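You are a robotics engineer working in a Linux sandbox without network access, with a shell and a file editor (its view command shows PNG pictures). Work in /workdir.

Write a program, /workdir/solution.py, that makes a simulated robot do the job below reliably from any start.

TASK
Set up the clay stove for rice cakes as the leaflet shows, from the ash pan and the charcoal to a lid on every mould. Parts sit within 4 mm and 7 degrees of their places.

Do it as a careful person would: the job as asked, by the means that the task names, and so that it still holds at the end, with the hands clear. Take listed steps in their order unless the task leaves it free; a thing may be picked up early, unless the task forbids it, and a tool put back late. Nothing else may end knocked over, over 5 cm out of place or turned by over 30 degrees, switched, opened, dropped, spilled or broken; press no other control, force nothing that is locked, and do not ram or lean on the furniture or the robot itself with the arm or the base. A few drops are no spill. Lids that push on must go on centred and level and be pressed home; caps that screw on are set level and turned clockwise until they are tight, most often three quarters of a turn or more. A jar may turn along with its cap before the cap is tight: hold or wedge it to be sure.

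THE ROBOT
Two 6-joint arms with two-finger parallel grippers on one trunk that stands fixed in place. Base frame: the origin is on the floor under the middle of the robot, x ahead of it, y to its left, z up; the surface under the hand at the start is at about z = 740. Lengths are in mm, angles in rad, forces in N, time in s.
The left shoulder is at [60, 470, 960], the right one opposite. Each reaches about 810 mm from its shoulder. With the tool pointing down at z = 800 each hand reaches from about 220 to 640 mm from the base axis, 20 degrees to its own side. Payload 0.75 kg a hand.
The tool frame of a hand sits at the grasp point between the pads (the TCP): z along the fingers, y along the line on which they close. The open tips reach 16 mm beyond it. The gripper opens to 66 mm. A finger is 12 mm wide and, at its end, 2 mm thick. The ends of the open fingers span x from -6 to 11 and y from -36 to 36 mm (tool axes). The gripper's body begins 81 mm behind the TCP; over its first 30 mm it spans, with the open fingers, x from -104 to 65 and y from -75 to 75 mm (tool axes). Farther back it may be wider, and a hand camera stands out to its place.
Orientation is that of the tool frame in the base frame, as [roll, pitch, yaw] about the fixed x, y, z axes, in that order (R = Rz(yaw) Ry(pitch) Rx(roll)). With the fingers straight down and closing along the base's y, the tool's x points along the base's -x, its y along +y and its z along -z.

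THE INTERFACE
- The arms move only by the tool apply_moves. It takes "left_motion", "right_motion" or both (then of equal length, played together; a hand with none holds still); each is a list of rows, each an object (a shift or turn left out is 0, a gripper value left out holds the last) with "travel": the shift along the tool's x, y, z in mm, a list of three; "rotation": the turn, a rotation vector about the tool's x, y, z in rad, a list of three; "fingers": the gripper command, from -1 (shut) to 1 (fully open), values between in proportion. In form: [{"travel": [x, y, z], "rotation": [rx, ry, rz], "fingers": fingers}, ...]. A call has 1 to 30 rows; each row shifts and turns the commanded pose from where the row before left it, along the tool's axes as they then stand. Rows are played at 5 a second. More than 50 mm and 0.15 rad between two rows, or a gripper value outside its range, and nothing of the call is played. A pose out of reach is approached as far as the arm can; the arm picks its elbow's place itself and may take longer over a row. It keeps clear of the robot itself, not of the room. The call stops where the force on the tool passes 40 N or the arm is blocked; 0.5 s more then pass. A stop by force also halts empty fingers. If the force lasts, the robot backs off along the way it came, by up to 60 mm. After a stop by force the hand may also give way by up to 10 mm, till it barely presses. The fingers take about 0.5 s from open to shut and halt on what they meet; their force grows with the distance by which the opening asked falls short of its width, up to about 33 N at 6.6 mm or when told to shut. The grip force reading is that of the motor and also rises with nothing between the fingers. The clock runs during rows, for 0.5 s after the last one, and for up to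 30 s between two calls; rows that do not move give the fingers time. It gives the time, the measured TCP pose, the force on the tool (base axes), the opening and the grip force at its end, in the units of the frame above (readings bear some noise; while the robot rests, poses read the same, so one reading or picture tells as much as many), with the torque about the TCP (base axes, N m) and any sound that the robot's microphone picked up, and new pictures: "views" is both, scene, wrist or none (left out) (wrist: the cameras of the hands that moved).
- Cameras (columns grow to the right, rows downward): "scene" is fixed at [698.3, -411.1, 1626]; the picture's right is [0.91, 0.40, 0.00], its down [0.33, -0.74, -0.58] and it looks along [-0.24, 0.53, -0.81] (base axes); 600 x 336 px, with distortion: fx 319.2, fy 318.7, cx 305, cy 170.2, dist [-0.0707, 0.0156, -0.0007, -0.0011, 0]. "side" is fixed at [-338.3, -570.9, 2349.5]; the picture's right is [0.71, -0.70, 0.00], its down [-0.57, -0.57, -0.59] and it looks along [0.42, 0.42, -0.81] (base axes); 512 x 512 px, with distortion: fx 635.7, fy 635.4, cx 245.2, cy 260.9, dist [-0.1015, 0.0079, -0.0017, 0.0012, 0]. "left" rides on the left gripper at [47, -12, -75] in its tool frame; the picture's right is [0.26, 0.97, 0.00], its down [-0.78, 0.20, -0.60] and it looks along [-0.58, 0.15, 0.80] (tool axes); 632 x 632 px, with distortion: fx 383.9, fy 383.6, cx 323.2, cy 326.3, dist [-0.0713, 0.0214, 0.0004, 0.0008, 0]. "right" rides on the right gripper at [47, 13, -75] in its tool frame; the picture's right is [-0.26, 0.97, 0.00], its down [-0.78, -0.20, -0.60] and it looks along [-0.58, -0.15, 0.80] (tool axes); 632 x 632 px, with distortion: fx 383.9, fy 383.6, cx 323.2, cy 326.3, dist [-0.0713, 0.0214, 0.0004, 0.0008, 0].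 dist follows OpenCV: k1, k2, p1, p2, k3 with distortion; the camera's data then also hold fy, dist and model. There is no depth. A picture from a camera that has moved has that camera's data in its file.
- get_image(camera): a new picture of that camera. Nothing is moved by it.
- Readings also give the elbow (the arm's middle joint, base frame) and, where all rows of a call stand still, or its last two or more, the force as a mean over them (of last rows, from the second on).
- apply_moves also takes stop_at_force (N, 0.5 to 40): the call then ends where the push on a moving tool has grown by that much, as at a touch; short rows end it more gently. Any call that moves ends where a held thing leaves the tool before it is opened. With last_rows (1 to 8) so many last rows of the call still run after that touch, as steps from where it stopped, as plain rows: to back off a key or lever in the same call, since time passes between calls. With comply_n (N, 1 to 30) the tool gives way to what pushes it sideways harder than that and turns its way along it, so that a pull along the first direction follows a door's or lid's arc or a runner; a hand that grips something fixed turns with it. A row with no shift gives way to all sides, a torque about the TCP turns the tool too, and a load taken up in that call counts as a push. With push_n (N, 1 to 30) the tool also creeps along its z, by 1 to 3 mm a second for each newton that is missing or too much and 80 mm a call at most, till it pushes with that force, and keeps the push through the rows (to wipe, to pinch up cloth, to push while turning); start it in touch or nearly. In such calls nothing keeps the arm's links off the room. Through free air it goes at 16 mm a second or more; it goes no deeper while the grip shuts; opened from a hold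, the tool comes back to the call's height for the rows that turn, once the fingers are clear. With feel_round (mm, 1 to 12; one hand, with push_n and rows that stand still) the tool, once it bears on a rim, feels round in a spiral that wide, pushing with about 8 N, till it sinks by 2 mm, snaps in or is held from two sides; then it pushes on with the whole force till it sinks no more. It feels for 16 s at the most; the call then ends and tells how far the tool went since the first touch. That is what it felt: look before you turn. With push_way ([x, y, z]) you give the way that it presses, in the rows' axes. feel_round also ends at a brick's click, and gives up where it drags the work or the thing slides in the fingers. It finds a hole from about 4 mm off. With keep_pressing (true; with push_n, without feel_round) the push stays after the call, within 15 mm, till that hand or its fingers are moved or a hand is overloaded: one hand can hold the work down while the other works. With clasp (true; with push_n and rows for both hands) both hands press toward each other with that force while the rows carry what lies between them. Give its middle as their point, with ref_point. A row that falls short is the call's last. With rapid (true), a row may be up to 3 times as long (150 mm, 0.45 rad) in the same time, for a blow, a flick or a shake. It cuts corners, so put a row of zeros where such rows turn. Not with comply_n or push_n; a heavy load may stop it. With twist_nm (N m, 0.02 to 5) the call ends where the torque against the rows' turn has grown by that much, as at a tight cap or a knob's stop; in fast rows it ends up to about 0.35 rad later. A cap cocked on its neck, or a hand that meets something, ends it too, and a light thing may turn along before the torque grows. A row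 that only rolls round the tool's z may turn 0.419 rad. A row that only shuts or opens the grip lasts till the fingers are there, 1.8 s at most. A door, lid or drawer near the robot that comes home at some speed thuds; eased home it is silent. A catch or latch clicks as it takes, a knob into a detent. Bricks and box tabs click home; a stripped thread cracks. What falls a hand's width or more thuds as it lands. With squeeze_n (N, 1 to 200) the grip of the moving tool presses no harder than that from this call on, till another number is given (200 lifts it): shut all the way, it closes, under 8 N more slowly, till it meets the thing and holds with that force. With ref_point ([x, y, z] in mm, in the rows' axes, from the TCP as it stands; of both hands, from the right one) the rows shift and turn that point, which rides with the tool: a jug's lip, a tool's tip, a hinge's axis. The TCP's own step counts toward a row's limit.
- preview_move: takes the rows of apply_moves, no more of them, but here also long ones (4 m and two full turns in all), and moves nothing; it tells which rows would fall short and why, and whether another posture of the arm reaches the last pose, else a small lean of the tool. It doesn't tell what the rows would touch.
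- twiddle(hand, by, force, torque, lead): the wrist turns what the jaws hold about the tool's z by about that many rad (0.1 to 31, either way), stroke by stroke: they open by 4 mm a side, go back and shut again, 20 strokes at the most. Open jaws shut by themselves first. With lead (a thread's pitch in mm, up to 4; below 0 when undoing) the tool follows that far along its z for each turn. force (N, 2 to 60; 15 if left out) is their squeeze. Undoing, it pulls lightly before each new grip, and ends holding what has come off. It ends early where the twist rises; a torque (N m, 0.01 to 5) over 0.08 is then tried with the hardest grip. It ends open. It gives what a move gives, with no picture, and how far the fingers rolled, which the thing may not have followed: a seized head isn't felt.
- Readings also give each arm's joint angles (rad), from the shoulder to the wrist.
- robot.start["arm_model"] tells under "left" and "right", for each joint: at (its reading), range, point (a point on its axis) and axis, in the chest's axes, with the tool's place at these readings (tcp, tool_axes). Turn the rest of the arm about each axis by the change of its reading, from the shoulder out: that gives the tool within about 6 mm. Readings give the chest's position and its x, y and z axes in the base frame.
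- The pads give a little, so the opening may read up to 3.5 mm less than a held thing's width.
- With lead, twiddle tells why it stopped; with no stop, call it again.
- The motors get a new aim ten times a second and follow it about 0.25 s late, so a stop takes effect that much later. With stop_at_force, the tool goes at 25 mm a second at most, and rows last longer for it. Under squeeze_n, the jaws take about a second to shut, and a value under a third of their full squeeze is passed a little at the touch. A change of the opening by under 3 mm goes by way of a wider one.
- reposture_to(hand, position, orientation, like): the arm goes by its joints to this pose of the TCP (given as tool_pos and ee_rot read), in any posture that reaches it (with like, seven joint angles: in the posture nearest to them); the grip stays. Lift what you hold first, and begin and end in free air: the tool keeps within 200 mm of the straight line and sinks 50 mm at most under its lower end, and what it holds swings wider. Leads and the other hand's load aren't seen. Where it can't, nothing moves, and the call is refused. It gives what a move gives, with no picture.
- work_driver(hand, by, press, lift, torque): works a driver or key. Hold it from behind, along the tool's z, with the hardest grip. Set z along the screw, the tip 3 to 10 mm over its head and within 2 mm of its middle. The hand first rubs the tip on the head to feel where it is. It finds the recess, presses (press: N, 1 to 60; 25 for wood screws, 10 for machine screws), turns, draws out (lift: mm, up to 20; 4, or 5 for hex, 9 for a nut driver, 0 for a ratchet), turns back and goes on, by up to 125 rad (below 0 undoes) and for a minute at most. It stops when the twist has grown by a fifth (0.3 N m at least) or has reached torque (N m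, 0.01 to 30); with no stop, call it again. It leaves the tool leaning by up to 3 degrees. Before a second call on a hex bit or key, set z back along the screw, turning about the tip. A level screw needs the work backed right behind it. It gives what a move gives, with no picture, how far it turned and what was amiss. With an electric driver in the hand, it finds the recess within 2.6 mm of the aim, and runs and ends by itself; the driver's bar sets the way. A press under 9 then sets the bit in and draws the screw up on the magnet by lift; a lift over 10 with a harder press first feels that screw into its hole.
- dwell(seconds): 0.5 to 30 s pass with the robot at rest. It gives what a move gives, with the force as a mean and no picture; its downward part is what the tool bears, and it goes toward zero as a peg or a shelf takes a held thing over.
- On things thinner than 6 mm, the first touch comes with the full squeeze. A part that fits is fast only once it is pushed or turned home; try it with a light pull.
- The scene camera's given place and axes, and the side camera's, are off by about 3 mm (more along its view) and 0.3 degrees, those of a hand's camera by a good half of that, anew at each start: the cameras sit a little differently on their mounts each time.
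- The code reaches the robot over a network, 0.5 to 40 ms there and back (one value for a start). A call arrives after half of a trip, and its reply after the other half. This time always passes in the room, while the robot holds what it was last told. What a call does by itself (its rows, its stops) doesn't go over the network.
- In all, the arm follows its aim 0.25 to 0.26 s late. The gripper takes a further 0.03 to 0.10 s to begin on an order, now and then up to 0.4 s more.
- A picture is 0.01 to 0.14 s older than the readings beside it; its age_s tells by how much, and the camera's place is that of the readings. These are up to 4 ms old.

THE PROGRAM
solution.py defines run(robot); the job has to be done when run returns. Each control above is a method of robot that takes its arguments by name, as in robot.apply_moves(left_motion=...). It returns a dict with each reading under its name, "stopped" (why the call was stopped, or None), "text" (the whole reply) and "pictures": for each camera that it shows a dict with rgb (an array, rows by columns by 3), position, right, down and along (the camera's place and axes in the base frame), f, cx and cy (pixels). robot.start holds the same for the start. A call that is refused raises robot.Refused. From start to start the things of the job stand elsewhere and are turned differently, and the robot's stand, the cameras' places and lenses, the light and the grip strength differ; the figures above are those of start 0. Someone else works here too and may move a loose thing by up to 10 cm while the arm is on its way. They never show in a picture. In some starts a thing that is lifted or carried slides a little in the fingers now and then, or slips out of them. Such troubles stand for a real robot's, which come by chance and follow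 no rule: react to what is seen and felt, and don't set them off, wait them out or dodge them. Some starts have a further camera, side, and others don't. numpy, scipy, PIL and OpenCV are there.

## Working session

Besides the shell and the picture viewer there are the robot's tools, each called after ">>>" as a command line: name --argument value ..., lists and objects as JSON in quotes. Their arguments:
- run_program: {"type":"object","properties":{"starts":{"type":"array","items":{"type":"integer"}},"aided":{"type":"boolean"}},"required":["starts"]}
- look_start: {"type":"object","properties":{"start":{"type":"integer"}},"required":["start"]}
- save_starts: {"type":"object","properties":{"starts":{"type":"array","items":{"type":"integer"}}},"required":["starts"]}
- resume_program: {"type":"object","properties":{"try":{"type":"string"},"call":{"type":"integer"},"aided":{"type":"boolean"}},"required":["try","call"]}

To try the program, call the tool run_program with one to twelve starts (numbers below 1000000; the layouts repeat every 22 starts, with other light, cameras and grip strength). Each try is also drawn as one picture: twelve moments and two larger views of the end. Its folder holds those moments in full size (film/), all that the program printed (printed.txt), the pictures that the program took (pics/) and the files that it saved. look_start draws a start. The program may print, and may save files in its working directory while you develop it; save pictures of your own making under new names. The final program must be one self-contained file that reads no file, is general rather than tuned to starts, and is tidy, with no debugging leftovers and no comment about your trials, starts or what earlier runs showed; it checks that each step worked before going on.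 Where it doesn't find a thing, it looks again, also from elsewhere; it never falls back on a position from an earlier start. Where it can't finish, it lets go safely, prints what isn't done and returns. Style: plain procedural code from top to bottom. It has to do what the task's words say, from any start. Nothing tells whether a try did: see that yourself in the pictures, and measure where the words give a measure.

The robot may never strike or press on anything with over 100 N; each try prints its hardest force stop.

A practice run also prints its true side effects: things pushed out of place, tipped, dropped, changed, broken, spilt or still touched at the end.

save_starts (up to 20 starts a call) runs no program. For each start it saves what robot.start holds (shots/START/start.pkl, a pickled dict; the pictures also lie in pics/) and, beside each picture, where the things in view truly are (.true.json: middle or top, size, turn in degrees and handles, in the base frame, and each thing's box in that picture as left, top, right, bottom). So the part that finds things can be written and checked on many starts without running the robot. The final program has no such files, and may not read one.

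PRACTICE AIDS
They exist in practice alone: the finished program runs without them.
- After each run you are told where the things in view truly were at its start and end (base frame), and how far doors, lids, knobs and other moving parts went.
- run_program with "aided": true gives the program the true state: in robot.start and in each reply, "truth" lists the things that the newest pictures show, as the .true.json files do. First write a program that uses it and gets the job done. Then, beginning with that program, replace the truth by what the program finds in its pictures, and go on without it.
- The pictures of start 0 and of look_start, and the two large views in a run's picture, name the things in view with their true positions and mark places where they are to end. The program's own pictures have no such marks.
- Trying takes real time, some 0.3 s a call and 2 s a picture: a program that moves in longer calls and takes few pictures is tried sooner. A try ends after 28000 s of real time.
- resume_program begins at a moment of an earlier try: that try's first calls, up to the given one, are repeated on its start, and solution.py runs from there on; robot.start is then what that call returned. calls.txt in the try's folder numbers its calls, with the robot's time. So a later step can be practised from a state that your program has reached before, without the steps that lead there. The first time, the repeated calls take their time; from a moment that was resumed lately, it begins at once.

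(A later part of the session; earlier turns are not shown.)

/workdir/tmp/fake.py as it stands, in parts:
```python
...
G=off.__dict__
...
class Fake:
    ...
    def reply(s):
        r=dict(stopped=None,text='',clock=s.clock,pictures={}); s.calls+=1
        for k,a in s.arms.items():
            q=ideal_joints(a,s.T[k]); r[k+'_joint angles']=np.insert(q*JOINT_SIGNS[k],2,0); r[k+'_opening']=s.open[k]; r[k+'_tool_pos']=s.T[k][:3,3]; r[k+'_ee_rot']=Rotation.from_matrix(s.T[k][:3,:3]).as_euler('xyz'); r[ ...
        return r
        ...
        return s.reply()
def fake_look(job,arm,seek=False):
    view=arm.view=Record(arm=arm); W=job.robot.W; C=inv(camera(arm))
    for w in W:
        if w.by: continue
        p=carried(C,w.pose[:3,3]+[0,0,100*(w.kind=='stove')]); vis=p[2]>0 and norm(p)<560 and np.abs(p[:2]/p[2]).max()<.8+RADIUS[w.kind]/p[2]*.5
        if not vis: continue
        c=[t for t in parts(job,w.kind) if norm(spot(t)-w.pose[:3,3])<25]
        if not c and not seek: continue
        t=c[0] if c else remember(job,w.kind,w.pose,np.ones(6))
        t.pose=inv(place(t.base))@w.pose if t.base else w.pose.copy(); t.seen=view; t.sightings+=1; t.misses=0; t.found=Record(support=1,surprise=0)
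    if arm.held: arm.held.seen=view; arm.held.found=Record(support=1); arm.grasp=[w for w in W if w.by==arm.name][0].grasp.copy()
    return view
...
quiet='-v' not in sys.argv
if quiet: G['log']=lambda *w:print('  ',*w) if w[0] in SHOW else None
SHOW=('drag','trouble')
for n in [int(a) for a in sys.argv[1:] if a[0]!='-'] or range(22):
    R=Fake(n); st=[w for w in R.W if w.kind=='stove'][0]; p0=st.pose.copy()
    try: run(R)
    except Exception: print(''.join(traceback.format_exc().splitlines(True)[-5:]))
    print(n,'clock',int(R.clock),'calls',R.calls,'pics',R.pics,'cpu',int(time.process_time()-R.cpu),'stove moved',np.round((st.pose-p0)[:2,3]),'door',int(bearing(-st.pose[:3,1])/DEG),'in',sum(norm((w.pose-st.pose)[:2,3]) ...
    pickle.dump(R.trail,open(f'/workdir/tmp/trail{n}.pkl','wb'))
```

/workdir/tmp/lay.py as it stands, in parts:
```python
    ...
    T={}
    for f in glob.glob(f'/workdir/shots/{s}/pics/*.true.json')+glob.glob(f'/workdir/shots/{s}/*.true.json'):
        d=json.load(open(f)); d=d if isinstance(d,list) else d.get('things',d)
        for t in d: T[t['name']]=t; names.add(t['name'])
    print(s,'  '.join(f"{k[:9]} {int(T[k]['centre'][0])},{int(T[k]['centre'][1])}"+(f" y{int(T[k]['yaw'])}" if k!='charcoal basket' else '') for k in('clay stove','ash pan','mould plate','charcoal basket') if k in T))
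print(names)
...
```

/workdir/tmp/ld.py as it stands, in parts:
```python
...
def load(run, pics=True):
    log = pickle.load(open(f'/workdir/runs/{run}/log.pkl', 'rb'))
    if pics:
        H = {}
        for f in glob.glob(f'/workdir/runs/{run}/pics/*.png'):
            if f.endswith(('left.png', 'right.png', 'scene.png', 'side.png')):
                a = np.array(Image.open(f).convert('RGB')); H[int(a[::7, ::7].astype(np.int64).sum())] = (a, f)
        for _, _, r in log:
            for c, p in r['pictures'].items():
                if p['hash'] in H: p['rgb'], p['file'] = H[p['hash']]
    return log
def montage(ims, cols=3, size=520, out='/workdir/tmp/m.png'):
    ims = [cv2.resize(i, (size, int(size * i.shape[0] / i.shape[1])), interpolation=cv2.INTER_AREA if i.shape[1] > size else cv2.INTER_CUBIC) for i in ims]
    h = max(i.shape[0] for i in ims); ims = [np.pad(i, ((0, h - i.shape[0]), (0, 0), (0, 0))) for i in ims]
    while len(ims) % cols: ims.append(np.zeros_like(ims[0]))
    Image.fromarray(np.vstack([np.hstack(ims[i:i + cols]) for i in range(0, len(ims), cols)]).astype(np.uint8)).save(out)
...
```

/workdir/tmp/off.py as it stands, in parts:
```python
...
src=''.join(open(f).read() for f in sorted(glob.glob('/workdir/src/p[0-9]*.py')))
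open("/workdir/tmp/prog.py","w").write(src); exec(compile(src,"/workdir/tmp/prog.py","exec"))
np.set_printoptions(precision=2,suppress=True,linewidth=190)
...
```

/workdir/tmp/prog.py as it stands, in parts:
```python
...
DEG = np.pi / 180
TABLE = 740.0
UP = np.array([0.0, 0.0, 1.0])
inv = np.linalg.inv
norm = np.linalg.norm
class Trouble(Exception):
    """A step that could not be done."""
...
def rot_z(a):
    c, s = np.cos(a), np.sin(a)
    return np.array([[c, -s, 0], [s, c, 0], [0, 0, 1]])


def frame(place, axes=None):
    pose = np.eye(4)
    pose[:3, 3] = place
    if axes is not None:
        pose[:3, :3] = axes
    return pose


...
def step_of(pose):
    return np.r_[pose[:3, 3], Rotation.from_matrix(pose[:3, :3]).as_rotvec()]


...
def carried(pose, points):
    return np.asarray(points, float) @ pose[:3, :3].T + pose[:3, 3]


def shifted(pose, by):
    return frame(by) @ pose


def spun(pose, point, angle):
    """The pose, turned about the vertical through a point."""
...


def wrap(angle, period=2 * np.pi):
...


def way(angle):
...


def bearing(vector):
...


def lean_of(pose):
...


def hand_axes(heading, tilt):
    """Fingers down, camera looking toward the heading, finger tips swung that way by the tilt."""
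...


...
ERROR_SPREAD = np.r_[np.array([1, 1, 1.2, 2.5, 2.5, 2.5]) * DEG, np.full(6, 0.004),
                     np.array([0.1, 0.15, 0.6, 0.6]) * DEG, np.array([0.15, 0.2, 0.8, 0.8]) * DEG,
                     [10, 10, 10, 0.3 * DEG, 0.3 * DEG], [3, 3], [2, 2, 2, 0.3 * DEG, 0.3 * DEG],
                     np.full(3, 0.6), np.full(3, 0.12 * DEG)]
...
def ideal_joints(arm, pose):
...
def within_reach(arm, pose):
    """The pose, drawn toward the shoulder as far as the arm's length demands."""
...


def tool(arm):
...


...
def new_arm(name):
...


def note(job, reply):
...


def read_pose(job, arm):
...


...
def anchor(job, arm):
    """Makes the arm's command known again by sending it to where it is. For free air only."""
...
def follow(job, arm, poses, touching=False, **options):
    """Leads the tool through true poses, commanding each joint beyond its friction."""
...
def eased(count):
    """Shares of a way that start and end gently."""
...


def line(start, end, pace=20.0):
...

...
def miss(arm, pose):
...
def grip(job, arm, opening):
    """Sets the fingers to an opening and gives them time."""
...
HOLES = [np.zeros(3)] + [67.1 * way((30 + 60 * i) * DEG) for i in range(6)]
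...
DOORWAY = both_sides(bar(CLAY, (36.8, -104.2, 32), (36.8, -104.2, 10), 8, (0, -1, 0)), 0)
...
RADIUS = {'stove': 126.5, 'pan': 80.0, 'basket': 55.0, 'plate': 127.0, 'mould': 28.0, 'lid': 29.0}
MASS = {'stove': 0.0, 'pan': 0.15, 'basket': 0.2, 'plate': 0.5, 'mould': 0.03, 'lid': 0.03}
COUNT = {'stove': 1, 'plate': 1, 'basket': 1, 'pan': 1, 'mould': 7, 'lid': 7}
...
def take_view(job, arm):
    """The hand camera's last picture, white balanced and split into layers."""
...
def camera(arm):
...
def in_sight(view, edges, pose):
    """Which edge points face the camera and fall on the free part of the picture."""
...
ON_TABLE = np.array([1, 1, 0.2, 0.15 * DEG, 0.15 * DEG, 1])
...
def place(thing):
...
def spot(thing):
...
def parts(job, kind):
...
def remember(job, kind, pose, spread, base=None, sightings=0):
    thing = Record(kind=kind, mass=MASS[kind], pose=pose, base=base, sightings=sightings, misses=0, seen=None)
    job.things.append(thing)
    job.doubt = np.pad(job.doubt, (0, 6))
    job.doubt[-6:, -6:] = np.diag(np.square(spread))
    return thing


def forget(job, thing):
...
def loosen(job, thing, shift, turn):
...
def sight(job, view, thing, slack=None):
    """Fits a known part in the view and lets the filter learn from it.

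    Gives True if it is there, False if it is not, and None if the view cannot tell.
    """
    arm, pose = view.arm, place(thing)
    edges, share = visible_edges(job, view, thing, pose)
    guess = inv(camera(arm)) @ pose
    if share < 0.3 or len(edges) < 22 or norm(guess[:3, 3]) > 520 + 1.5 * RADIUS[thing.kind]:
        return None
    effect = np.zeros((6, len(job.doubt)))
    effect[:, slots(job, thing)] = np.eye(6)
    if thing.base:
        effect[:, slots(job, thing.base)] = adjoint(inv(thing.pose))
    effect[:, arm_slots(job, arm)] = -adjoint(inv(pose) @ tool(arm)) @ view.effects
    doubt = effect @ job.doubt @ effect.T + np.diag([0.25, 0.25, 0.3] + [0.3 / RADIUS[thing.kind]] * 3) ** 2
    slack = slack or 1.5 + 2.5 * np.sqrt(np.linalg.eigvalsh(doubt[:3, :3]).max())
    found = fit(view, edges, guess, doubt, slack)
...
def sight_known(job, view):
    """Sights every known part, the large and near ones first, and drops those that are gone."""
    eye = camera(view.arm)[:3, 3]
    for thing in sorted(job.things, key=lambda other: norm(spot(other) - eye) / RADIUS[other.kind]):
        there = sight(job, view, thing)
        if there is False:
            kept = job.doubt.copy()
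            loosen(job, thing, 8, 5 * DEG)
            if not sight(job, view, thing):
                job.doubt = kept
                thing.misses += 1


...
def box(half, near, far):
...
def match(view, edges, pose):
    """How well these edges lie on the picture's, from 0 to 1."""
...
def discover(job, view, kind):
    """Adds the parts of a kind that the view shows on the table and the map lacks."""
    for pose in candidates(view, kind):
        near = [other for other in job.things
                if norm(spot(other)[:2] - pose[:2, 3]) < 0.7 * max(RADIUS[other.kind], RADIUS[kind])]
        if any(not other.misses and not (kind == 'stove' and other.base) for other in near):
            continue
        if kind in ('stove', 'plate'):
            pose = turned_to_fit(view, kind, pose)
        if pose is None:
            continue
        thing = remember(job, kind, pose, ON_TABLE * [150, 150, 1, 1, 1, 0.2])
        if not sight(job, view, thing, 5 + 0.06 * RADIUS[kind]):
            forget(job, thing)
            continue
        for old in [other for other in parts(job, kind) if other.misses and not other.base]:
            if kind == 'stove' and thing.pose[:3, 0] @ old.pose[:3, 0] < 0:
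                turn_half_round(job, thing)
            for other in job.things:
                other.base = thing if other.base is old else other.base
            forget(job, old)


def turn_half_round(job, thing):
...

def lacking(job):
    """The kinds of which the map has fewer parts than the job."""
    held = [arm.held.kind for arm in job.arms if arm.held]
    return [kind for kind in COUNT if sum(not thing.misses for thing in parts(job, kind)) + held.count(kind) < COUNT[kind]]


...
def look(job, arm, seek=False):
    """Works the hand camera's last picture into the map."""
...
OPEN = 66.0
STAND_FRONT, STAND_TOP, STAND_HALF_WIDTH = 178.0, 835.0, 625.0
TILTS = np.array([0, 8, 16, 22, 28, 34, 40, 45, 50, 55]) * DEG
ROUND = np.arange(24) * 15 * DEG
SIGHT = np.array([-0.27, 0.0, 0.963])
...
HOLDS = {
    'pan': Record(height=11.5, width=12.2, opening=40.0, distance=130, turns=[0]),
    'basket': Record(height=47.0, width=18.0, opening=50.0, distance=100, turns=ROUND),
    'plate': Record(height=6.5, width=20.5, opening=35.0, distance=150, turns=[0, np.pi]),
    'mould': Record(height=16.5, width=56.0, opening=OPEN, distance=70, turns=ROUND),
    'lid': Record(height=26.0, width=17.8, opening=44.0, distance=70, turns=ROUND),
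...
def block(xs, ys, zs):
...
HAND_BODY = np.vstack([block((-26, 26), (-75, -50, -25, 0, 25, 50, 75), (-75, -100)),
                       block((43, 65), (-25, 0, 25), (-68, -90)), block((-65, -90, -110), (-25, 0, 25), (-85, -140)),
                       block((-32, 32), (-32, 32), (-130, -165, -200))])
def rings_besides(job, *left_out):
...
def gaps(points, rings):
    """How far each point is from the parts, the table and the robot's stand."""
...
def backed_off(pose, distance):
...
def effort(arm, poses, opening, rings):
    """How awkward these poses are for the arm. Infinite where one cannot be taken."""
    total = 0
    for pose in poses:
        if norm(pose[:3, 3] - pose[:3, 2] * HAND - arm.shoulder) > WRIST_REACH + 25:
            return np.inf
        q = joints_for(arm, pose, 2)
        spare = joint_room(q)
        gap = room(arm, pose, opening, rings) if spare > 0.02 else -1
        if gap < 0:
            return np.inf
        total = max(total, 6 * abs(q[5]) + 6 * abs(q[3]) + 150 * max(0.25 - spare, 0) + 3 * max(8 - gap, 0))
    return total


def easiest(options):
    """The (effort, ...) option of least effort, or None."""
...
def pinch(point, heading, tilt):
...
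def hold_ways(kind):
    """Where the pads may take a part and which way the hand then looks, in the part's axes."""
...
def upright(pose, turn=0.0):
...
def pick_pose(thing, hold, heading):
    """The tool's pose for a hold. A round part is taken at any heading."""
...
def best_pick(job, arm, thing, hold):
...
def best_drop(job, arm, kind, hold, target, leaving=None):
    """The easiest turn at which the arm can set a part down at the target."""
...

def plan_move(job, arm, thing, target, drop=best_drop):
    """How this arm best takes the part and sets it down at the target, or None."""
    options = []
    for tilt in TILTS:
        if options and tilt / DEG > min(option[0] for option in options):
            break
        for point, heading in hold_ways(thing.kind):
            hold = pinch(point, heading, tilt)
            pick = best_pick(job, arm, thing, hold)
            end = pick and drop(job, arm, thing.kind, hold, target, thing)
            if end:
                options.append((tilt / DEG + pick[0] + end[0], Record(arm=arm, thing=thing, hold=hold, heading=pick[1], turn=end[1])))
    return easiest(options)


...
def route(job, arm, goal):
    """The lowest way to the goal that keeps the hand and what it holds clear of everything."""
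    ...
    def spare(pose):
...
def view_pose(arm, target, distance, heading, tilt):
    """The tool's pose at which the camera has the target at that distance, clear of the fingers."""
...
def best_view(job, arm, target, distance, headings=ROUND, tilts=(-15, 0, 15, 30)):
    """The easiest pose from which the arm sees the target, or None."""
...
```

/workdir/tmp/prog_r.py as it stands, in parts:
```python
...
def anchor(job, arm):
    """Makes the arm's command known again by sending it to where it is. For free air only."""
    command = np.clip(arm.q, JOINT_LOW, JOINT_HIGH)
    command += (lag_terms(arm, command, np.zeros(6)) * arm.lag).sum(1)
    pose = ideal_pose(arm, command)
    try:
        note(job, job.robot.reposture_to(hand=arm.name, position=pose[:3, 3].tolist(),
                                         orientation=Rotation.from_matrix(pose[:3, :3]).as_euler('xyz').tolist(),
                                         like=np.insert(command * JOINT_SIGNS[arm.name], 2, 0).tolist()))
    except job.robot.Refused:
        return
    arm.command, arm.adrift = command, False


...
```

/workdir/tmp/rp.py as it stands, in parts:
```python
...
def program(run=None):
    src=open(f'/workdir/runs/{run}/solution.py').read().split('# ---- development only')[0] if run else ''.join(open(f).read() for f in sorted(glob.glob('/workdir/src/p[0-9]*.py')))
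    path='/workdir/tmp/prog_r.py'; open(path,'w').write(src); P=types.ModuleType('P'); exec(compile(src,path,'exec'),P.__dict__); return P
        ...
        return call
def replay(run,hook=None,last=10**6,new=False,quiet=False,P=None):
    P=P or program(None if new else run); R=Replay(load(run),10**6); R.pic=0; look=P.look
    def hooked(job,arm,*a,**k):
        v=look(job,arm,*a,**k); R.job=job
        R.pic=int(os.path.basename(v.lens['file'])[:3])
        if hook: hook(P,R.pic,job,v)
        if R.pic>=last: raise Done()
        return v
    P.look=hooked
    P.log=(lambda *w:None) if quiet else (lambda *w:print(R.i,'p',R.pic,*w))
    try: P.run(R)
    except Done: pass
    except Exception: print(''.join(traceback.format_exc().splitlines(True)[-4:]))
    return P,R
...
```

View /workdir/tmp/m.png

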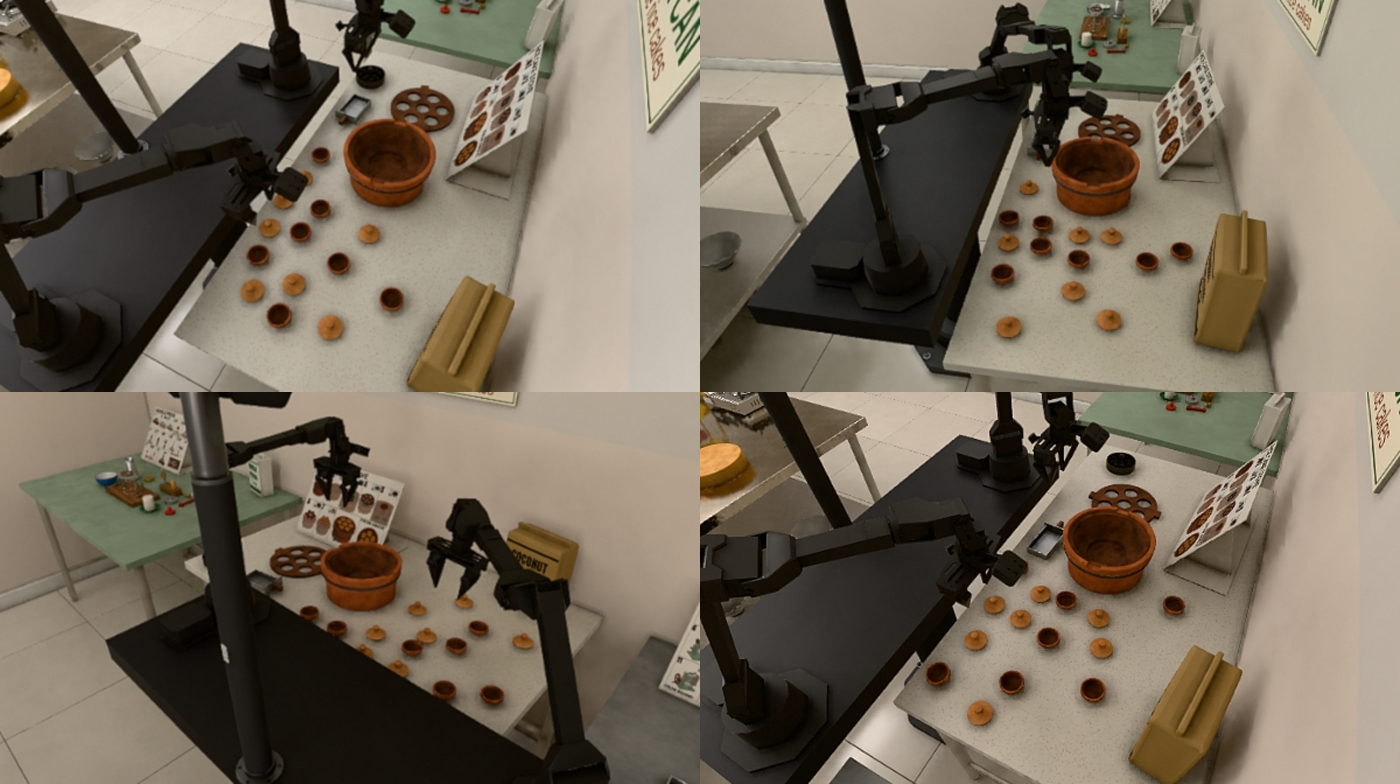

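```bash
cd /workdir && cat > tmp/lf.py <<'E'
import sys; sys.path.insert(0,'/workdir/tmp')
from ld import *
import json
ims=[]
for s in (5,18,16,21,14,6,7,19,12,1,3,8):
    st=pickle.load(open(f'/workdir/shots/{s}/start.pkl','rb')); p=st['pictures']['scene']
    T=[t for f in glob.glob(f'/workdir/shots/{s}/pics/*.true.json')+glob.glob(f'/workdir/shots/{s}/*.true.json') for t in (lambda d:d if isinstance(d,list) else d.get('things',d))(json.load(open(f)))]
    c=[t for t in T if t['name']=='clay stove'][0]['centre']
    R=np.array([p['right'],p['down'],p['along']]); K=np.array([[p['f'],0,p['cx']],[0,p['fy'],p['cy']],[0,0,1]])
    def pr(X): return cv2.projectPoints((np.array(X,float)-p['position'])@R.T,np.zeros(3),np.zeros(3),K,np.array(p['dist']))[0][:,0]
    z=3; im=cv2.resize(p['rgb'],None,fx=z,fy=z,interpolation=cv2.INTER_CUBIC)
    x=c[0]+160; q=pr([[x,c[1]-10,740],[x,c[1]+520,740],[x+90,c[1]+520,1040],[x+90,c[1]-10,1040]])*z
    cv2.polylines(im,[q.astype(np.int32)],True,(0,255,0),2); m=q.mean(0).astype(int); im=np.pad(im,((300,300),(300,300),(0,0)))[m[1]+10:m[1]+590,m[0]+10:m[0]+590].copy()
    cv2.putText(im,str(s),(10,40),0,1.4,(255,255,0),3); ims.append(im)
montage(ims,cols=4,size=340)
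E
python tmp/lf.py
```

```text
(no output)
```

View /workdir/tmp/m.png

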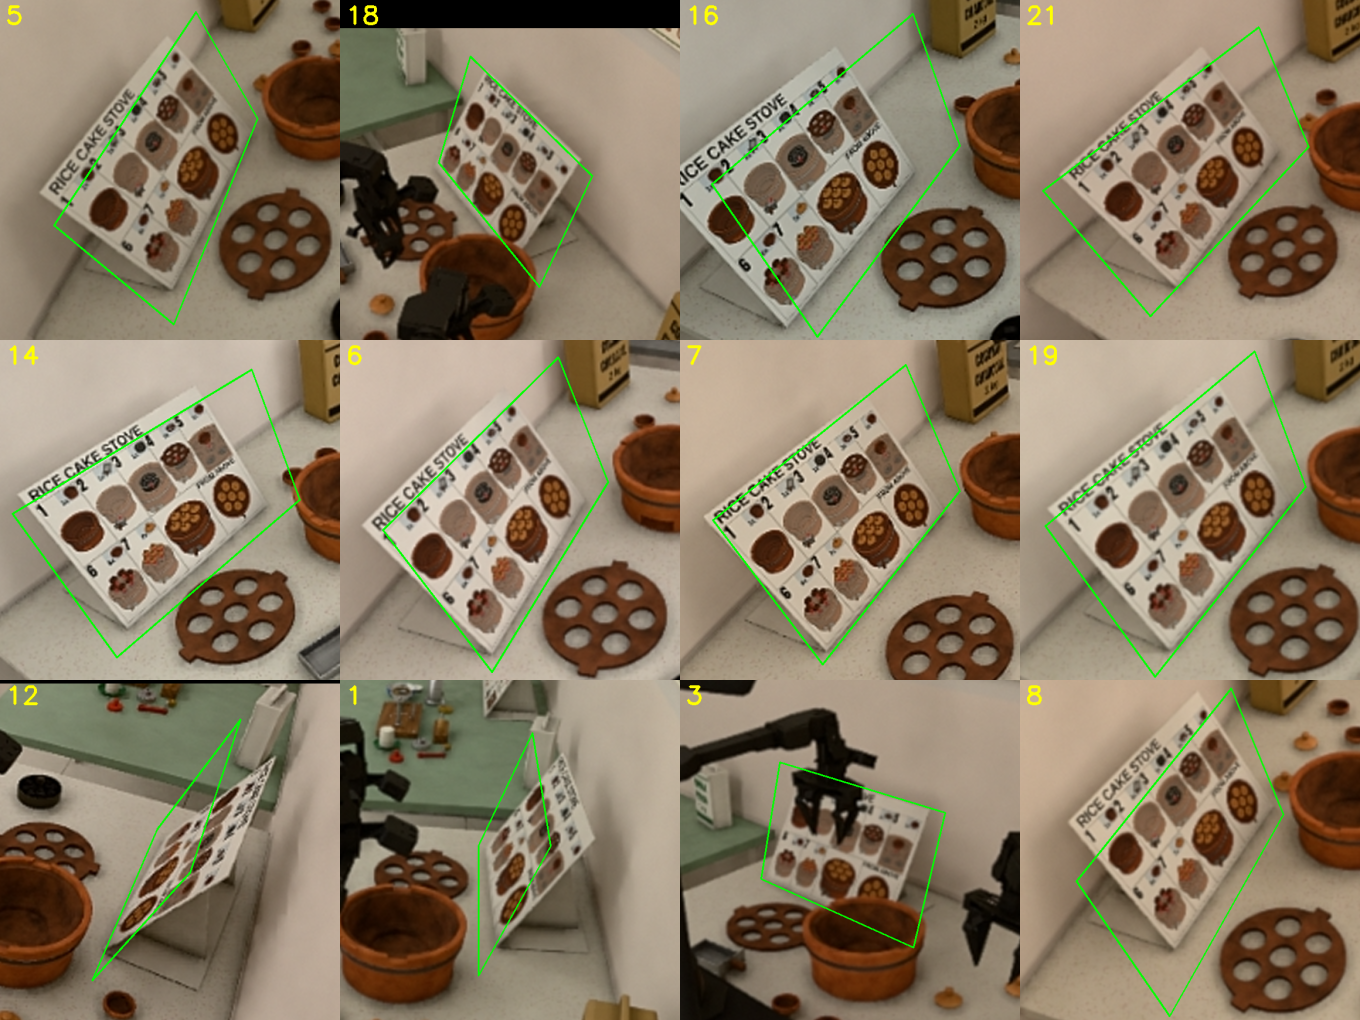

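```bash
cd /workdir && cp -r src tmp/src_c2 && python - <<'E'
import re
s=open('src/p2_vision.py').read()
s=s.replace("""    thing = Record(kind=kind, mass=MASS[kind], pose=pose, base=base, sightings=sightings, misses=0, seen=None)
""","""    thing = Record(kind=kind, mass=MASS[kind], pose=pose, base=base, sightings=sightings, misses=0, seen=None,
                   seated=False, covered=False)
""")
s=s.replace("""    if share < 0.3 or len(edges) < 22 or norm(guess[:3, 3]) > 520 + 1.5 * RADIUS[thing.kind]:
""","""    if share < 0.2 or len(edges) < 22 or norm(guess[:3, 3]) > 520 + 1.5 * RADIUS[thing.kind]:
""")
s=s.replace('''    """Sights every known part, the large and near ones first, and drops those that are gone."""
    eye = camera(view.arm)[:3, 3]
    for thing in sorted(job.things, key=lambda other: norm(spot(other) - eye) / RADIUS[other.kind]):
        there = sight(job, view, thing)
        if there is False:
''','''    """Sights every known part, the large and near ones first, and marks those that are gone."""
    eye = camera(view.arm)[:3, 3]
    for thing in sorted(job.things, key=lambda other: norm(spot(other) - eye) / RADIUS[other.kind]):
        if not thing.covered and sight(job, view, thing) is False and not thing.seated:
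''')
s=s.replace('''        for old in [other for other in parts(job, kind) if other.misses and not other.base]:
            if kind == 'stove' and thing.pose[:3, 0] @ old.pose[:3, 0] < 0:
''','''        for old in [other for other in parts(job, kind) if other.misses]:
            if kind == 'stove' and thing.pose[:3, 0] @ old.pose[:3, 0] < 0:
''')
s=s.replace('''def lacking(job):
    """The kinds of which the map has fewer parts than the job."""
    held = [arm.held.kind for arm in job.arms if arm.held]
    return [kind for kind in COUNT if sum(not thing.misses for thing in parts(job, kind)) + held.count(kind) < COUNT[kind]]
''','''def lacking(job):
    """The kinds of which the map has fewer parts than the job."""
    known = [thing.kind for thing in job.things + [arm.held for arm in job.arms] if thing and not thing.misses]
    return [kind for kind in COUNT if known.count(kind) < COUNT[kind]]
''')
open('src/p2_vision.py','w').write(s)

s=open('src/p3_plan.py').read()
s=s.replace("'mould': Record(height=16.5, width=56.0","'mould': Record(height=18.0, width=56.0")
s=s.replace("STAND_FRONT, STAND_TOP, STAND_HALF_WIDTH = 178.0, 835.0, 625.0\n","STAND_FRONT, STAND_TOP, STAND_HALF_WIDTH = 178.0, 835.0, 625.0\nTABLE_BACK = 680.0\n")
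s=s.replace("""        total = max(total, 6 * abs(q[5]) + 6 * abs(q[3]) + 150 * max(0.25 - spare, 0) + 3 * max(8 - gap, 0))
""","""        overhang = max(carried(pose, HAND_BODY)[:, 0].max() - TABLE_BACK, 0)
        total = max(total, 6 * abs(q[5]) + 6 * abs(q[3]) + 150 * max(0.25 - spare, 0) + 3 * max(8 - gap, 0) + 0.4 * overhang)
""")
s=s.replace('''def plan_move(job, arm, thing, target, drop=best_drop):
    """How this arm best takes the part and sets it down at the target, or None."""
    options = []
    for tilt in TILTS:
        if options and tilt / DEG > min(option[0] for option in options):
            break
        for point, heading in hold_ways(thing.kind):
            hold = pinch(point, heading, tilt)
            pick = best_pick(job, arm, thing, hold)
            end = pick and drop(job, arm, thing.kind, hold, target, thing)
            if end:
                options.append((tilt / DEG + pick[0] + end[0], Record(arm=arm, thing=thing, hold=hold, heading=pick[1], turn=end[1])))
    return easiest(options)
''','''def plan_move(job, thing, target, drop=best_drop, tilts=TILTS):
    """The easiest way for an arm to take the part and set it down at the target, or None."""
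    options = []
    for tilt in tilts:
        if options and tilt / DEG > easiest(options)[0]:
            break
        for arm in job.arms:
            for point, heading in hold_ways(thing.kind):
                hold = pinch(point, heading, tilt)
                pick = best_pick(job, arm, thing, hold)
                end = pick and drop(job, arm, thing.kind, hold, target, thing)
                if end:
                    plan = Record(arm=arm, thing=thing, hold=hold, heading=pick[1], turn=end[1])
                    options.append((tilt / DEG + pick[0] + end[0], plan))
    return easiest(options)


def free_spots(job, kind, remoteness, count):
    """Poses with room for a part on the stretch of table that the parts first stood on."""
    grid = block(np.arange(230, job.stove_home[0] + 60, 25), np.arange(-600, 950, 25), [TABLE])
    roomy = grid[gaps(grid + 5 * UP, rings_besides(job)) > RADIUS[kind] + 28]
    spots = []
    for point in sorted(roomy, key=remoteness):
        if cv2.pointPolygonTest(job.field, tuple(point[:2]), True) > -15 and all(norm(point - other) > 55 for other in spots):
            spots.append(point)
    return [frame(point, rot_z(turn)) for point in spots[:count] for turn in (ROUND[::3] if kind == 'pan' else [0])]
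''')
open('src/p3_plan.py','w').write(s)
E
cat > src/p4_work.py <<'E'


# ---------------------------------------------------------------- going and looking

PARKED = {'left': frame((330, 620, 1040), hand_axes(20 * DEG, 0)), 'right': frame((310, -490, 1040), hand_axes(0, 0))}

# Places on the table to look at, with the hand's heading and tilt in degrees.
SURVEY = [('left', 340, 560, 10, -12), ('left', 480, 350, -70, -8), ('left', 340, 150, 10, -15),
          ('right', 400, -80, 100, -10), ('right', 400, -260, 10, -12), ('right', 620, -130, 30, 0),
          ('right', 340, 60, 30, -10), ('right', 470, -400, -50, -8), ('left', 620, 200, -30, 0),
          ('left', 520, 580, 0, -10), ('left', 380, 800, 70, -10)]


def move(job, arm, poses, **options):
    if not follow(job, arm, poses, **options):
        raise Trouble(f'the {arm.name} arm was stopped: {job.reply["stopped"] or "out of reach"}')


def settle(job, arm, pose, within, tries=4):
    """Corrects the tool's place until it is that close across, and twice that close in height."""
    for _ in range(tries):
        if norm(miss(arm, pose) * [1, 1, 0.5]) < within:
            break
        move(job, arm, [pose])


def park(job, arm):
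    if not arm.parked:
        move(job, arm, route(job, arm, PARKED[arm.name]))
        arm.parked = True


def go(job, arm, goal, **options):
    """Takes the tool to a pose in free air, with the other arm out of the way."""
    for each in job.arms:
        if each.adrift:
            anchor(job, each)
        if each is not arm:
            park(job, each)
    move(job, arm, route(job, arm, goal), **options)


def look_from(job, arm, pose, seek=False):
    go(job, arm, pose, picture=True, opening=None if arm.held else OPEN)
    return look(job, arm, seek)


def look_at(job, target, distance, **choices):
    """Looks at a place with the arm that does so more easily."""
    views = [(best_view(job, arm, target, distance, **choices), arm) for arm in job.arms]
    best = easiest((view[0] + 15 * arm.parked, view[1], arm) for view, arm in views if view)
    return best and look_from(job, best[2], best[1], seek=True)


def take_stock(job):
    """Looks over the table until the map has every part, first near where one went missing."""
    for distance, headings in ((330, ROUND), (400, ROUND[3::6]), (280, ROUND[::6])):
        for thing in [thing for thing in job.things if thing.misses]:
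            if lacking(job) and thing.misses:
                look_at(job, spot(thing) + 100 * UP * (thing.kind == 'stove'), distance, headings=headings)
    for shift, turn in ((0, 0), (-45, 35), (45, -35)):
        for name, x, y, heading, tilt in SURVEY:
            if not lacking(job):
                return
            arm = job.arms[name == 'right']
            look_from(job, arm, view_pose(arm, [x, y + shift, TABLE], 400, (heading + turn) * DEG, tilt * DEG), seek=True)
    if lacking(job):
        raise Trouble('not found: ' + ', '.join(lacking(job)))


# ---------------------------------------------------------------- taking and setting down

def holding(arm):
    return bool(arm.held) and HOLDS[arm.held.kind].width - 6 < arm.opening < HOLDS[arm.held.kind].width + 5


def check_hold(job, arm):
    """Makes sure from the last picture that the part is still in the fingers."""
    if not holding(arm):
        raise Trouble(f'the {arm.held.kind} slipped out of the fingers')
    log('  hold', job, arm)


def take(job, plan):
    """Looks at the part from close by, takes it and lifts it."""
    arm, thing, how = plan.arm, plan.thing, HOLDS[plan.thing.kind]
    planned = pick_pose(thing, plan.hold, plan.heading)
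    view = look_from(job, arm, within_reach(arm, backed_off(planned, how.distance)))
    pose = pick_pose(thing, plan.hold, plan.heading)
    log('take', job, arm, plan)
    if thing.seen is not view:
        thing.misses += 1
        raise Trouble(f'the {thing.kind} is not where it was seen')
    if norm(pose[:3, 3] - planned[:3, 3]) > 15:
        raise Trouble(f'the {thing.kind} has moved')
    above = backed_off(pose, 22)
    move(job, arm, line(tool(arm), above, 30), opening=how.opening)
    settle(job, arm, above, 2.0)
    move(job, arm, line(above, pose, 12), touching=True)
    if miss(arm, pose)[2] > 4:
        loosen(job, thing, 8, 5 * DEG)
        raise Trouble(f'the fingers landed on the {thing.kind}')
    settle(job, arm, pose, 1.6, 2)
    taken_at = tool(arm)
    grip(job, arm, 0)
    if not how.width - 5 < arm.opening < how.width + 3:
        loosen(job, thing, 8, 5 * DEG)
        raise Trouble(f'the fingers missed the {thing.kind}')
    arm.grasp = inv(taken_at) @ pose @ inv(plan.hold)
    arm.grasp[1, 3] = inv(plan.hold)[1, 3]
    arm.held, arm.hold = thing, plan.hold
    forget(job, thing)
    move(job, arm, line(tool(arm), shifted(pose, 35 * UP), 14), picture=True)
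    look(job, arm)
    check_hold(job, arm)


def on_table(pose):
    return frame([*pose[:2, 3], TABLE], upright(pose)[:3, :3])


def let_go(job, arm, base=None):
    """Opens the fingers and puts the part on the map where it was."""
    kind, pose = arm.held.kind, tool(arm) @ arm.grasp
    arm.held = None
    grip(job, arm, min(HOLDS[kind].width + 12, OPEN))
    if base:
        return remember(job, kind, inv(place(base)) @ pose, [2.5] * 3 + [2 / RADIUS[kind]] * 3, base, 1)
    return remember(job, kind, on_table(pose), ON_TABLE * [3, 3, 1, 1, 1, 0.05], None, 1)


def step_back(job, arm, distance):
    """Draws the open hand off what it has set down, and looks at it."""
    start = tool(arm)
    clear = shifted(start, 16 * UP)
    move(job, arm, line(start, clear, 12), touching=True)
    move(job, arm, line(clear, within_reach(arm, backed_off(clear, distance - 16)), 30), picture=True, opening=OPEN)
    return look(job, arm)


def set_aside(job, arm, target, turn):
    """Sets the held part down on the table."""
    kind = arm.held.kind

    def pose_at(height):
        return shifted(upright(target, turn) @ inv(arm.grasp), height * UP)

    look_from(job, arm, within_reach(arm, pose_at(35)))
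    check_hold(job, arm)
    move(job, arm, line(tool(arm), pose_at(0), 10), touching=True)
    let_go(job, arm)
    step_back(job, arm, HOLDS[kind].distance)


def set_in(job, plan, seat):
    """Carries the held part over its seat, looks at both, and lowers it in."""
    arm, entry = plan.arm, seat.entry

    def pose_at(height):
        return shifted(upright(seat_pose(job, seat), plan.turn) @ inv(arm.grasp), height * UP)

    look_from(job, arm, within_reach(arm, pose_at(entry + 25)))
    check_hold(job, arm)
    move(job, arm, line(tool(arm), pose_at(entry), 14))
    settle(job, arm, pose_at(entry), 1.0)
    move(job, arm, line(pose_at(entry), pose_at(-1), 7), touching=True)
    log('  down', np.round(miss(arm, pose_at(0)), 1))
    thing = let_go(job, arm, stove_of(job))
    step_back(job, arm, HOLDS[seat.kind].distance)
    return thing


def recover(job):
    """After a trouble, empties both hands and lifts them clear."""
    for arm in job.arms:
        if arm.held and not holding(arm):
            fallen = remember(job, arm.held.kind, on_table(tool(arm) @ arm.grasp), ON_TABLE * [8, 8, 1, 1, 1, 0.1])
            fallen.misses, arm.held = 1, None
        if not arm.held and arm.opening < 30:
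            grip(job, arm, 36)
        if tool(arm)[2, 3] < TABLE + 220:
            follow(job, arm, line(tool(arm), within_reach(arm, backed_off(tool(arm), 45)), 15), touching=True)
        if arm.held:
            here, kind = (tool(arm) @ arm.grasp)[:3, 3], arm.held.kind
            spots = free_spots(job, kind, lambda point: norm(point - here), 8)
            drops = [(best_drop(job, arm, kind, inv(arm.grasp), pose), pose) for pose in spots]
            best = easiest((drop[0] + 0.3 * norm(pose[:3, 3] - here), pose, drop[1]) for drop, pose in drops if drop)
            if not best:
                raise Trouble(f'there is no room to put the {kind} down')
            set_aside(job, arm, best[1], best[2])


# ---------------------------------------------------------------- the stove and the ash pan

PAN_HOME = frame([0, -73, 7.5])
PAN_STROKE = 140.0
PAN_OUTLINE = np.vstack([block((-35, 0, 35), (-15, 15, 45, 76), (0,)), block((-42, -20, 20, 42), (-40,), (-2,)),
                         block((0,), (-60, -77), (8,))])

# Dragged by its rim, the stove turns about a point this far beyond its middle.
DRAG_PIVOT = 75.0


def stove_of(job):
    return parts(job, 'stove')[0]


def find_doorway(job):
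    """The notches give the stove's turn but for half a round. A look at its wall settles that."""
    for distance in (270, 320, 230):
        stove, options = stove_of(job), []
        for flip in (0, np.pi):
            pose = upright(stove.pose, flip)
            headings = bearing(pose[:3, 1]) + np.array([-40, -20, 0, 20, 40]) * DEG
            for arm in job.arms:
                view = best_view(job, arm, carried(pose, [0, -110, 35]), distance, headings, (15, 25))
                options += [(view[0], view[1], arm, flip)] if view else []
        if not options:
            continue
        _, pose, arm, flip = easiest(options)
        view = look_from(job, arm, pose)
        pose = inv(camera(arm)) @ upright(stove.pose, flip)
        score = match(view, DOORWAY, pose)
        log('door', flip, round(score, 2))
        if stove.seen is view and in_sight(view, DOORWAY, pose).mean() > 0.7 and not 0.25 < score < 0.4:
            if (score > 0.3) == bool(flip):
                turn_half_round(job, stove)
            return
    raise Trouble("the stove's opening was not found")


def pan_way(job, arm, kind, hold, target, *ignored):
    """The effort of sliding the pan home along its own axis, or None."""
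    poses = [target @ frame([0, -out, rise]) for out, rise in ((PAN_STROKE, 30), (PAN_STROKE - 12, 1), (64, 1), (0, 1))]
    beside = rings_besides(job, stove_of(job), *ignored)
    if min(gaps(carried(pose, PAN_OUTLINE), beside).min() for pose in poses[1:]) < 6:
        return None
    return easiest([(effort(arm, [pose @ hold for pose in poses], 24, rings_besides(job, *ignored)), 0.0)])


def in_pans_way(job, stove_pose):
    """The small parts that stand in front of the stove's opening."""
    small = parts(job, 'mould') + parts(job, 'lid')
    return [thing for thing in small if box(80, -345, 0)(*carried(inv(stove_pose), spot(thing))[:2])]


def turn_wanted(job):
    """The turn of the stove after which an arm can slide the pan in with room to spare."""
    stove, pan = stove_of(job), parts(job, 'pan')[0]
    turns = np.arange(-180, 180, 5) * DEG
    efforts = np.full(len(turns), np.inf)
    for arm in job.arms:
        for tilt in TILTS[3:6]:
            hold = pinch(*hold_ways('pan')[0], tilt)
            extra = tilt / DEG + (0 if best_pick(job, arm, pan, hold) else 50)
            for i, turn in enumerate(turns):
                crowd = in_pans_way(job, upright(stove.pose, turn))
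                found = pan_way(job, arm, 'pan', hold, upright(stove.pose, turn) @ PAN_HOME, pan, *crowd)
                efforts[i] = min(efforts[i], found[0] + extra + 30 * len(crowd)) if found else efforts[i]
    options = [(efforts[len(turns) // 2] - 20, 0.0)]
    for spread in (0, 1, 2):
        worst = np.max([np.roll(efforts, step) for step in range(-spread, spread + 1)], 0)
        options += zip(worst + 40 * (2 - spread) + 0.3 * np.abs(turns) / DEG, turns)
    if not easiest(options):
        raise Trouble('there is no room to slide the pan in')
    log('turn wanted', np.round(np.array(easiest(options)) / [1, DEG]), 'now', np.round(options[0][0] + 20))
    return easiest(options)[1]


def turn_stove(job, by):
    """Pinches the stove's rim and drags it round by one stroke, keeping it near its first place."""
    stove, options = stove_of(job), []
    rings, centre = rings_besides(job, stove), spot(stove)
    for angle in ROUND[np.abs(np.sin(ROUND)) > 0.3]:
        out = place(stove)[:3, :3] @ way(angle)
        after = spun(stove.pose, centre - DRAG_PIVOT * out, by)[:3, 3]
        astray = norm(after[:2] - job.stove_home) + max(after[0] - job.stove_home[0] - 15, 0)
        crowding = max(150 - gaps(after[None] + 5 * UP, rings)[0], 0)
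        for arm in job.arms:
            for side in (-1, 1):
                for tilt in (0, 15 * DEG):
                    hold = pinch(120 * way(angle) + 118 * UP, angle + side * np.pi / 2, tilt)
                    poses = [spun(stove.pose @ hold, centre - DRAG_PIVOT * out, by * share) for share in (0, 0.5, 1)]
                    cost = effort(arm, poses + [backed_off(poses[0], 50)], 36, rings) + 15 * arm.parked + tilt / DEG
                    options.append((cost + astray + 2 * crowding, arm, hold, out))
    if not easiest(options):
        raise Trouble("the stove's rim is out of reach")
    _, arm, hold, out = easiest(options)
    if look_from(job, arm, within_reach(arm, backed_off(stove.pose @ hold, 110))) is not stove.seen:
        log('stove not seen before pinch', job, arm)
    start = stove.pose @ hold
    move(job, arm, line(tool(arm), backed_off(start, 16), 30), opening=36)
    settle(job, arm, backed_off(start, 16), 2.0)
    move(job, arm, line(tool(arm), start, 8), touching=True)
    grip(job, arm, 0)
    stove.misses = 1
    if not 7 < arm.opening < 17:
        raise Trouble("the fingers missed the stove's rim")
    start, pivot, before = tool(arm), spot(stove) - DRAG_PIVOT * out, stove.pose
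    arc_poses = [spun(start, pivot, by * share) for share in eased(int(abs(by) / (3.5 * DEG)) + 2)]
    dragged = follow(job, arm, arc_poses, touching=True)
    stove.pose = on_table(tool(arm) @ inv(start) @ stove.pose)
    loosen(job, stove, 10, 6 * DEG)
    if dragged:
        move(job, arm, [tool(arm)], touching=True)
    grip(job, arm, 40)
    move(job, arm, line(tool(arm), within_reach(arm, shifted(tool(arm), 50 * UP)), 20))
    take_stock(job)
    log('drag', np.round(by / DEG), 'turned', np.round(step_of(stove_of(job).pose @ inv(before))[5] / DEG, 1), 'shift', np.round(rot_z(-bearing(out)) @ (stove_of(job).pose - before)[:3, 3])[:2], 'from home', np.round(spot(stove_of(job))[:2] - job.stove_home))


def make_way_for_pan(job):
    """Turns the stove's opening toward free table, and moves small parts that stand before it."""
    for _ in range(9):
        turn = turn_wanted(job)
        if not turn:
            break
        strokes = np.ceil(abs(turn) / (36 * DEG))
        turn_stove(job, turn / strokes + 4 * DEG * np.sign(turn))
    stove = stove_of(job)
    for thing in in_pans_way(job, stove.pose):
        spots = free_spots(job, thing.kind, lambda point: norm(point - spot(thing)), 30)
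        spots = [pose for pose in spots if not box(110, -380, 0)(*carried(inv(stove.pose), pose[:3, 3])[:2])]
        plans = [(plan_move(job, thing, pose), pose) for pose in spots[:4]]
        best = easiest((*plan, pose) for plan, pose in plans if plan)
        if best:
            take(job, best[1])
            set_aside(job, best[1].arm, best[2], best[1].turn)


def slide_in(job, plan, seat):
    """Slides the held pan through the opening, feeling for it where the pan's end is held up."""
    arm, stove = plan.arm, stove_of(job)

    def pose_at(out, rise, side=0):
        return seat_pose(job, seat) @ frame([side, -out, rise]) @ inv(arm.grasp)

    def short_of(pose):
        return -miss(arm, pose) @ stove.pose[:3, 1]

    look_from(job, arm, pose_at(PAN_STROKE, 30))
    check_hold(job, arm)
    move(job, arm, line(tool(arm), pose_at(130, 3), 14), picture=True)
    look(job, arm)
    check_hold(job, arm)
    for side, rise in ((0, 3), (3, 3), (-3, 3), (0, 6), (0, 0), (5.5, 4), (-5.5, 4)):
        move(job, arm, line(tool(arm), pose_at(122, rise, side), 10))
        settle(job, arm, pose_at(122, rise, side), 1.0)
        move(job, arm, line(pose_at(122, rise, side), pose_at(100, rise, side), 6), touching=True, picture=True)
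        log('  in', side, rise, np.round(stove.pose[:3, :3].T @ miss(arm, pose_at(100, rise, side)), 1), job.reply[arm.name + '_force'])
        if short_of(pose_at(100, rise, side)) < 3.8:
            break
    else:
        loosen(job, stove, 5, 3 * DEG)
        raise Trouble('the pan did not go into the opening')
    move(job, arm, line(pose_at(100, rise, side), pose_at(-3, 1, side), 12), touching=True)
    log('  home', np.round(stove.pose[:3, :3].T @ miss(arm, pose_at(0, 0)), 1), job.reply[arm.name + '_force'])
    thing = let_go(job, arm, stove)
    loosen(job, stove, 3, 2 * DEG)
    out = shifted(tool(arm), -45 * tool(arm)[:3, 2])
    move(job, arm, line(tool(arm), out, 15), touching=True)
    move(job, arm, line(out, backed_off(out, 50), 30), picture=True, opening=OPEN)
    look(job, arm)
    return thing
E
cat > src/p5_main.py <<'E'


# ---------------------------------------------------------------- the job

def list_seats():
    """The places to fill, in the leaflet's order. Each lies on the stove or on the part in another."""
    def seat(kind, under, pose, entry):
        return Record(kind=kind, under=under, pose=pose, entry=entry, part=None)

    plate = seat('plate', None, frame(111.4 * UP), 15)
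    moulds = [seat('mould', plate, frame(hole - 2.5 * UP), 16) for hole in HOLES]
    lids = [seat('lid', mould, frame(16 * UP), 10) for mould in moulds]
    return [seat('pan', None, PAN_HOME, 0), seat('basket', None, frame(45 * UP), 12), plate] + moulds + lids


def seat_pose(job, seat):
    return upright(place(seat.under.part if seat.under else stove_of(job))) @ seat.pose


def sits(job, thing, seat):
    """Whether the part, as last seen, is well within the allowance of its seat."""
    off = inv(seat_pose(job, seat)) @ place(thing)
    turn = 0 if len(HOLDS[thing.kind].turns) > 2 else wrap(bearing(off[:3, 0]), np.pi)
    log('  sits', thing.kind, np.round(off[:3, 3], 1), 'lean', round(lean_of(off) / DEG, 1), 'turn', round(turn / DEG, 1), job, thing.seen and thing.seen.arm, thing)
    return thing.kind == 'pan' or bool(thing.seen)


def choose(job, seat):
    """A plan for bringing a loose part to the seat. Where no arm can do so at once, one hands it over by the table."""
    drop, target = pan_way if seat.kind == 'pan' else best_drop, seat_pose(job, seat)
    worker = min(job.arms, key=lambda arm: norm(arm.shoulder - target[:3, 3]))
    loose = sorted((thing for thing in parts(job, seat.kind) if not thing.seated),
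                   key=lambda thing: norm(spot(thing) - worker.shoulder) - 1000 * bool(thing.base))
    tilts = TILTS[3:7] if seat.kind == 'pan' else TILTS[:6]
    for thing in loose:
        plan = plan_move(job, thing, target, drop, tilts)
        if plan:
            return plan[1], None
    for thing in loose:
        giver = min(job.arms, key=lambda arm: norm(arm.shoulder - spot(thing)))
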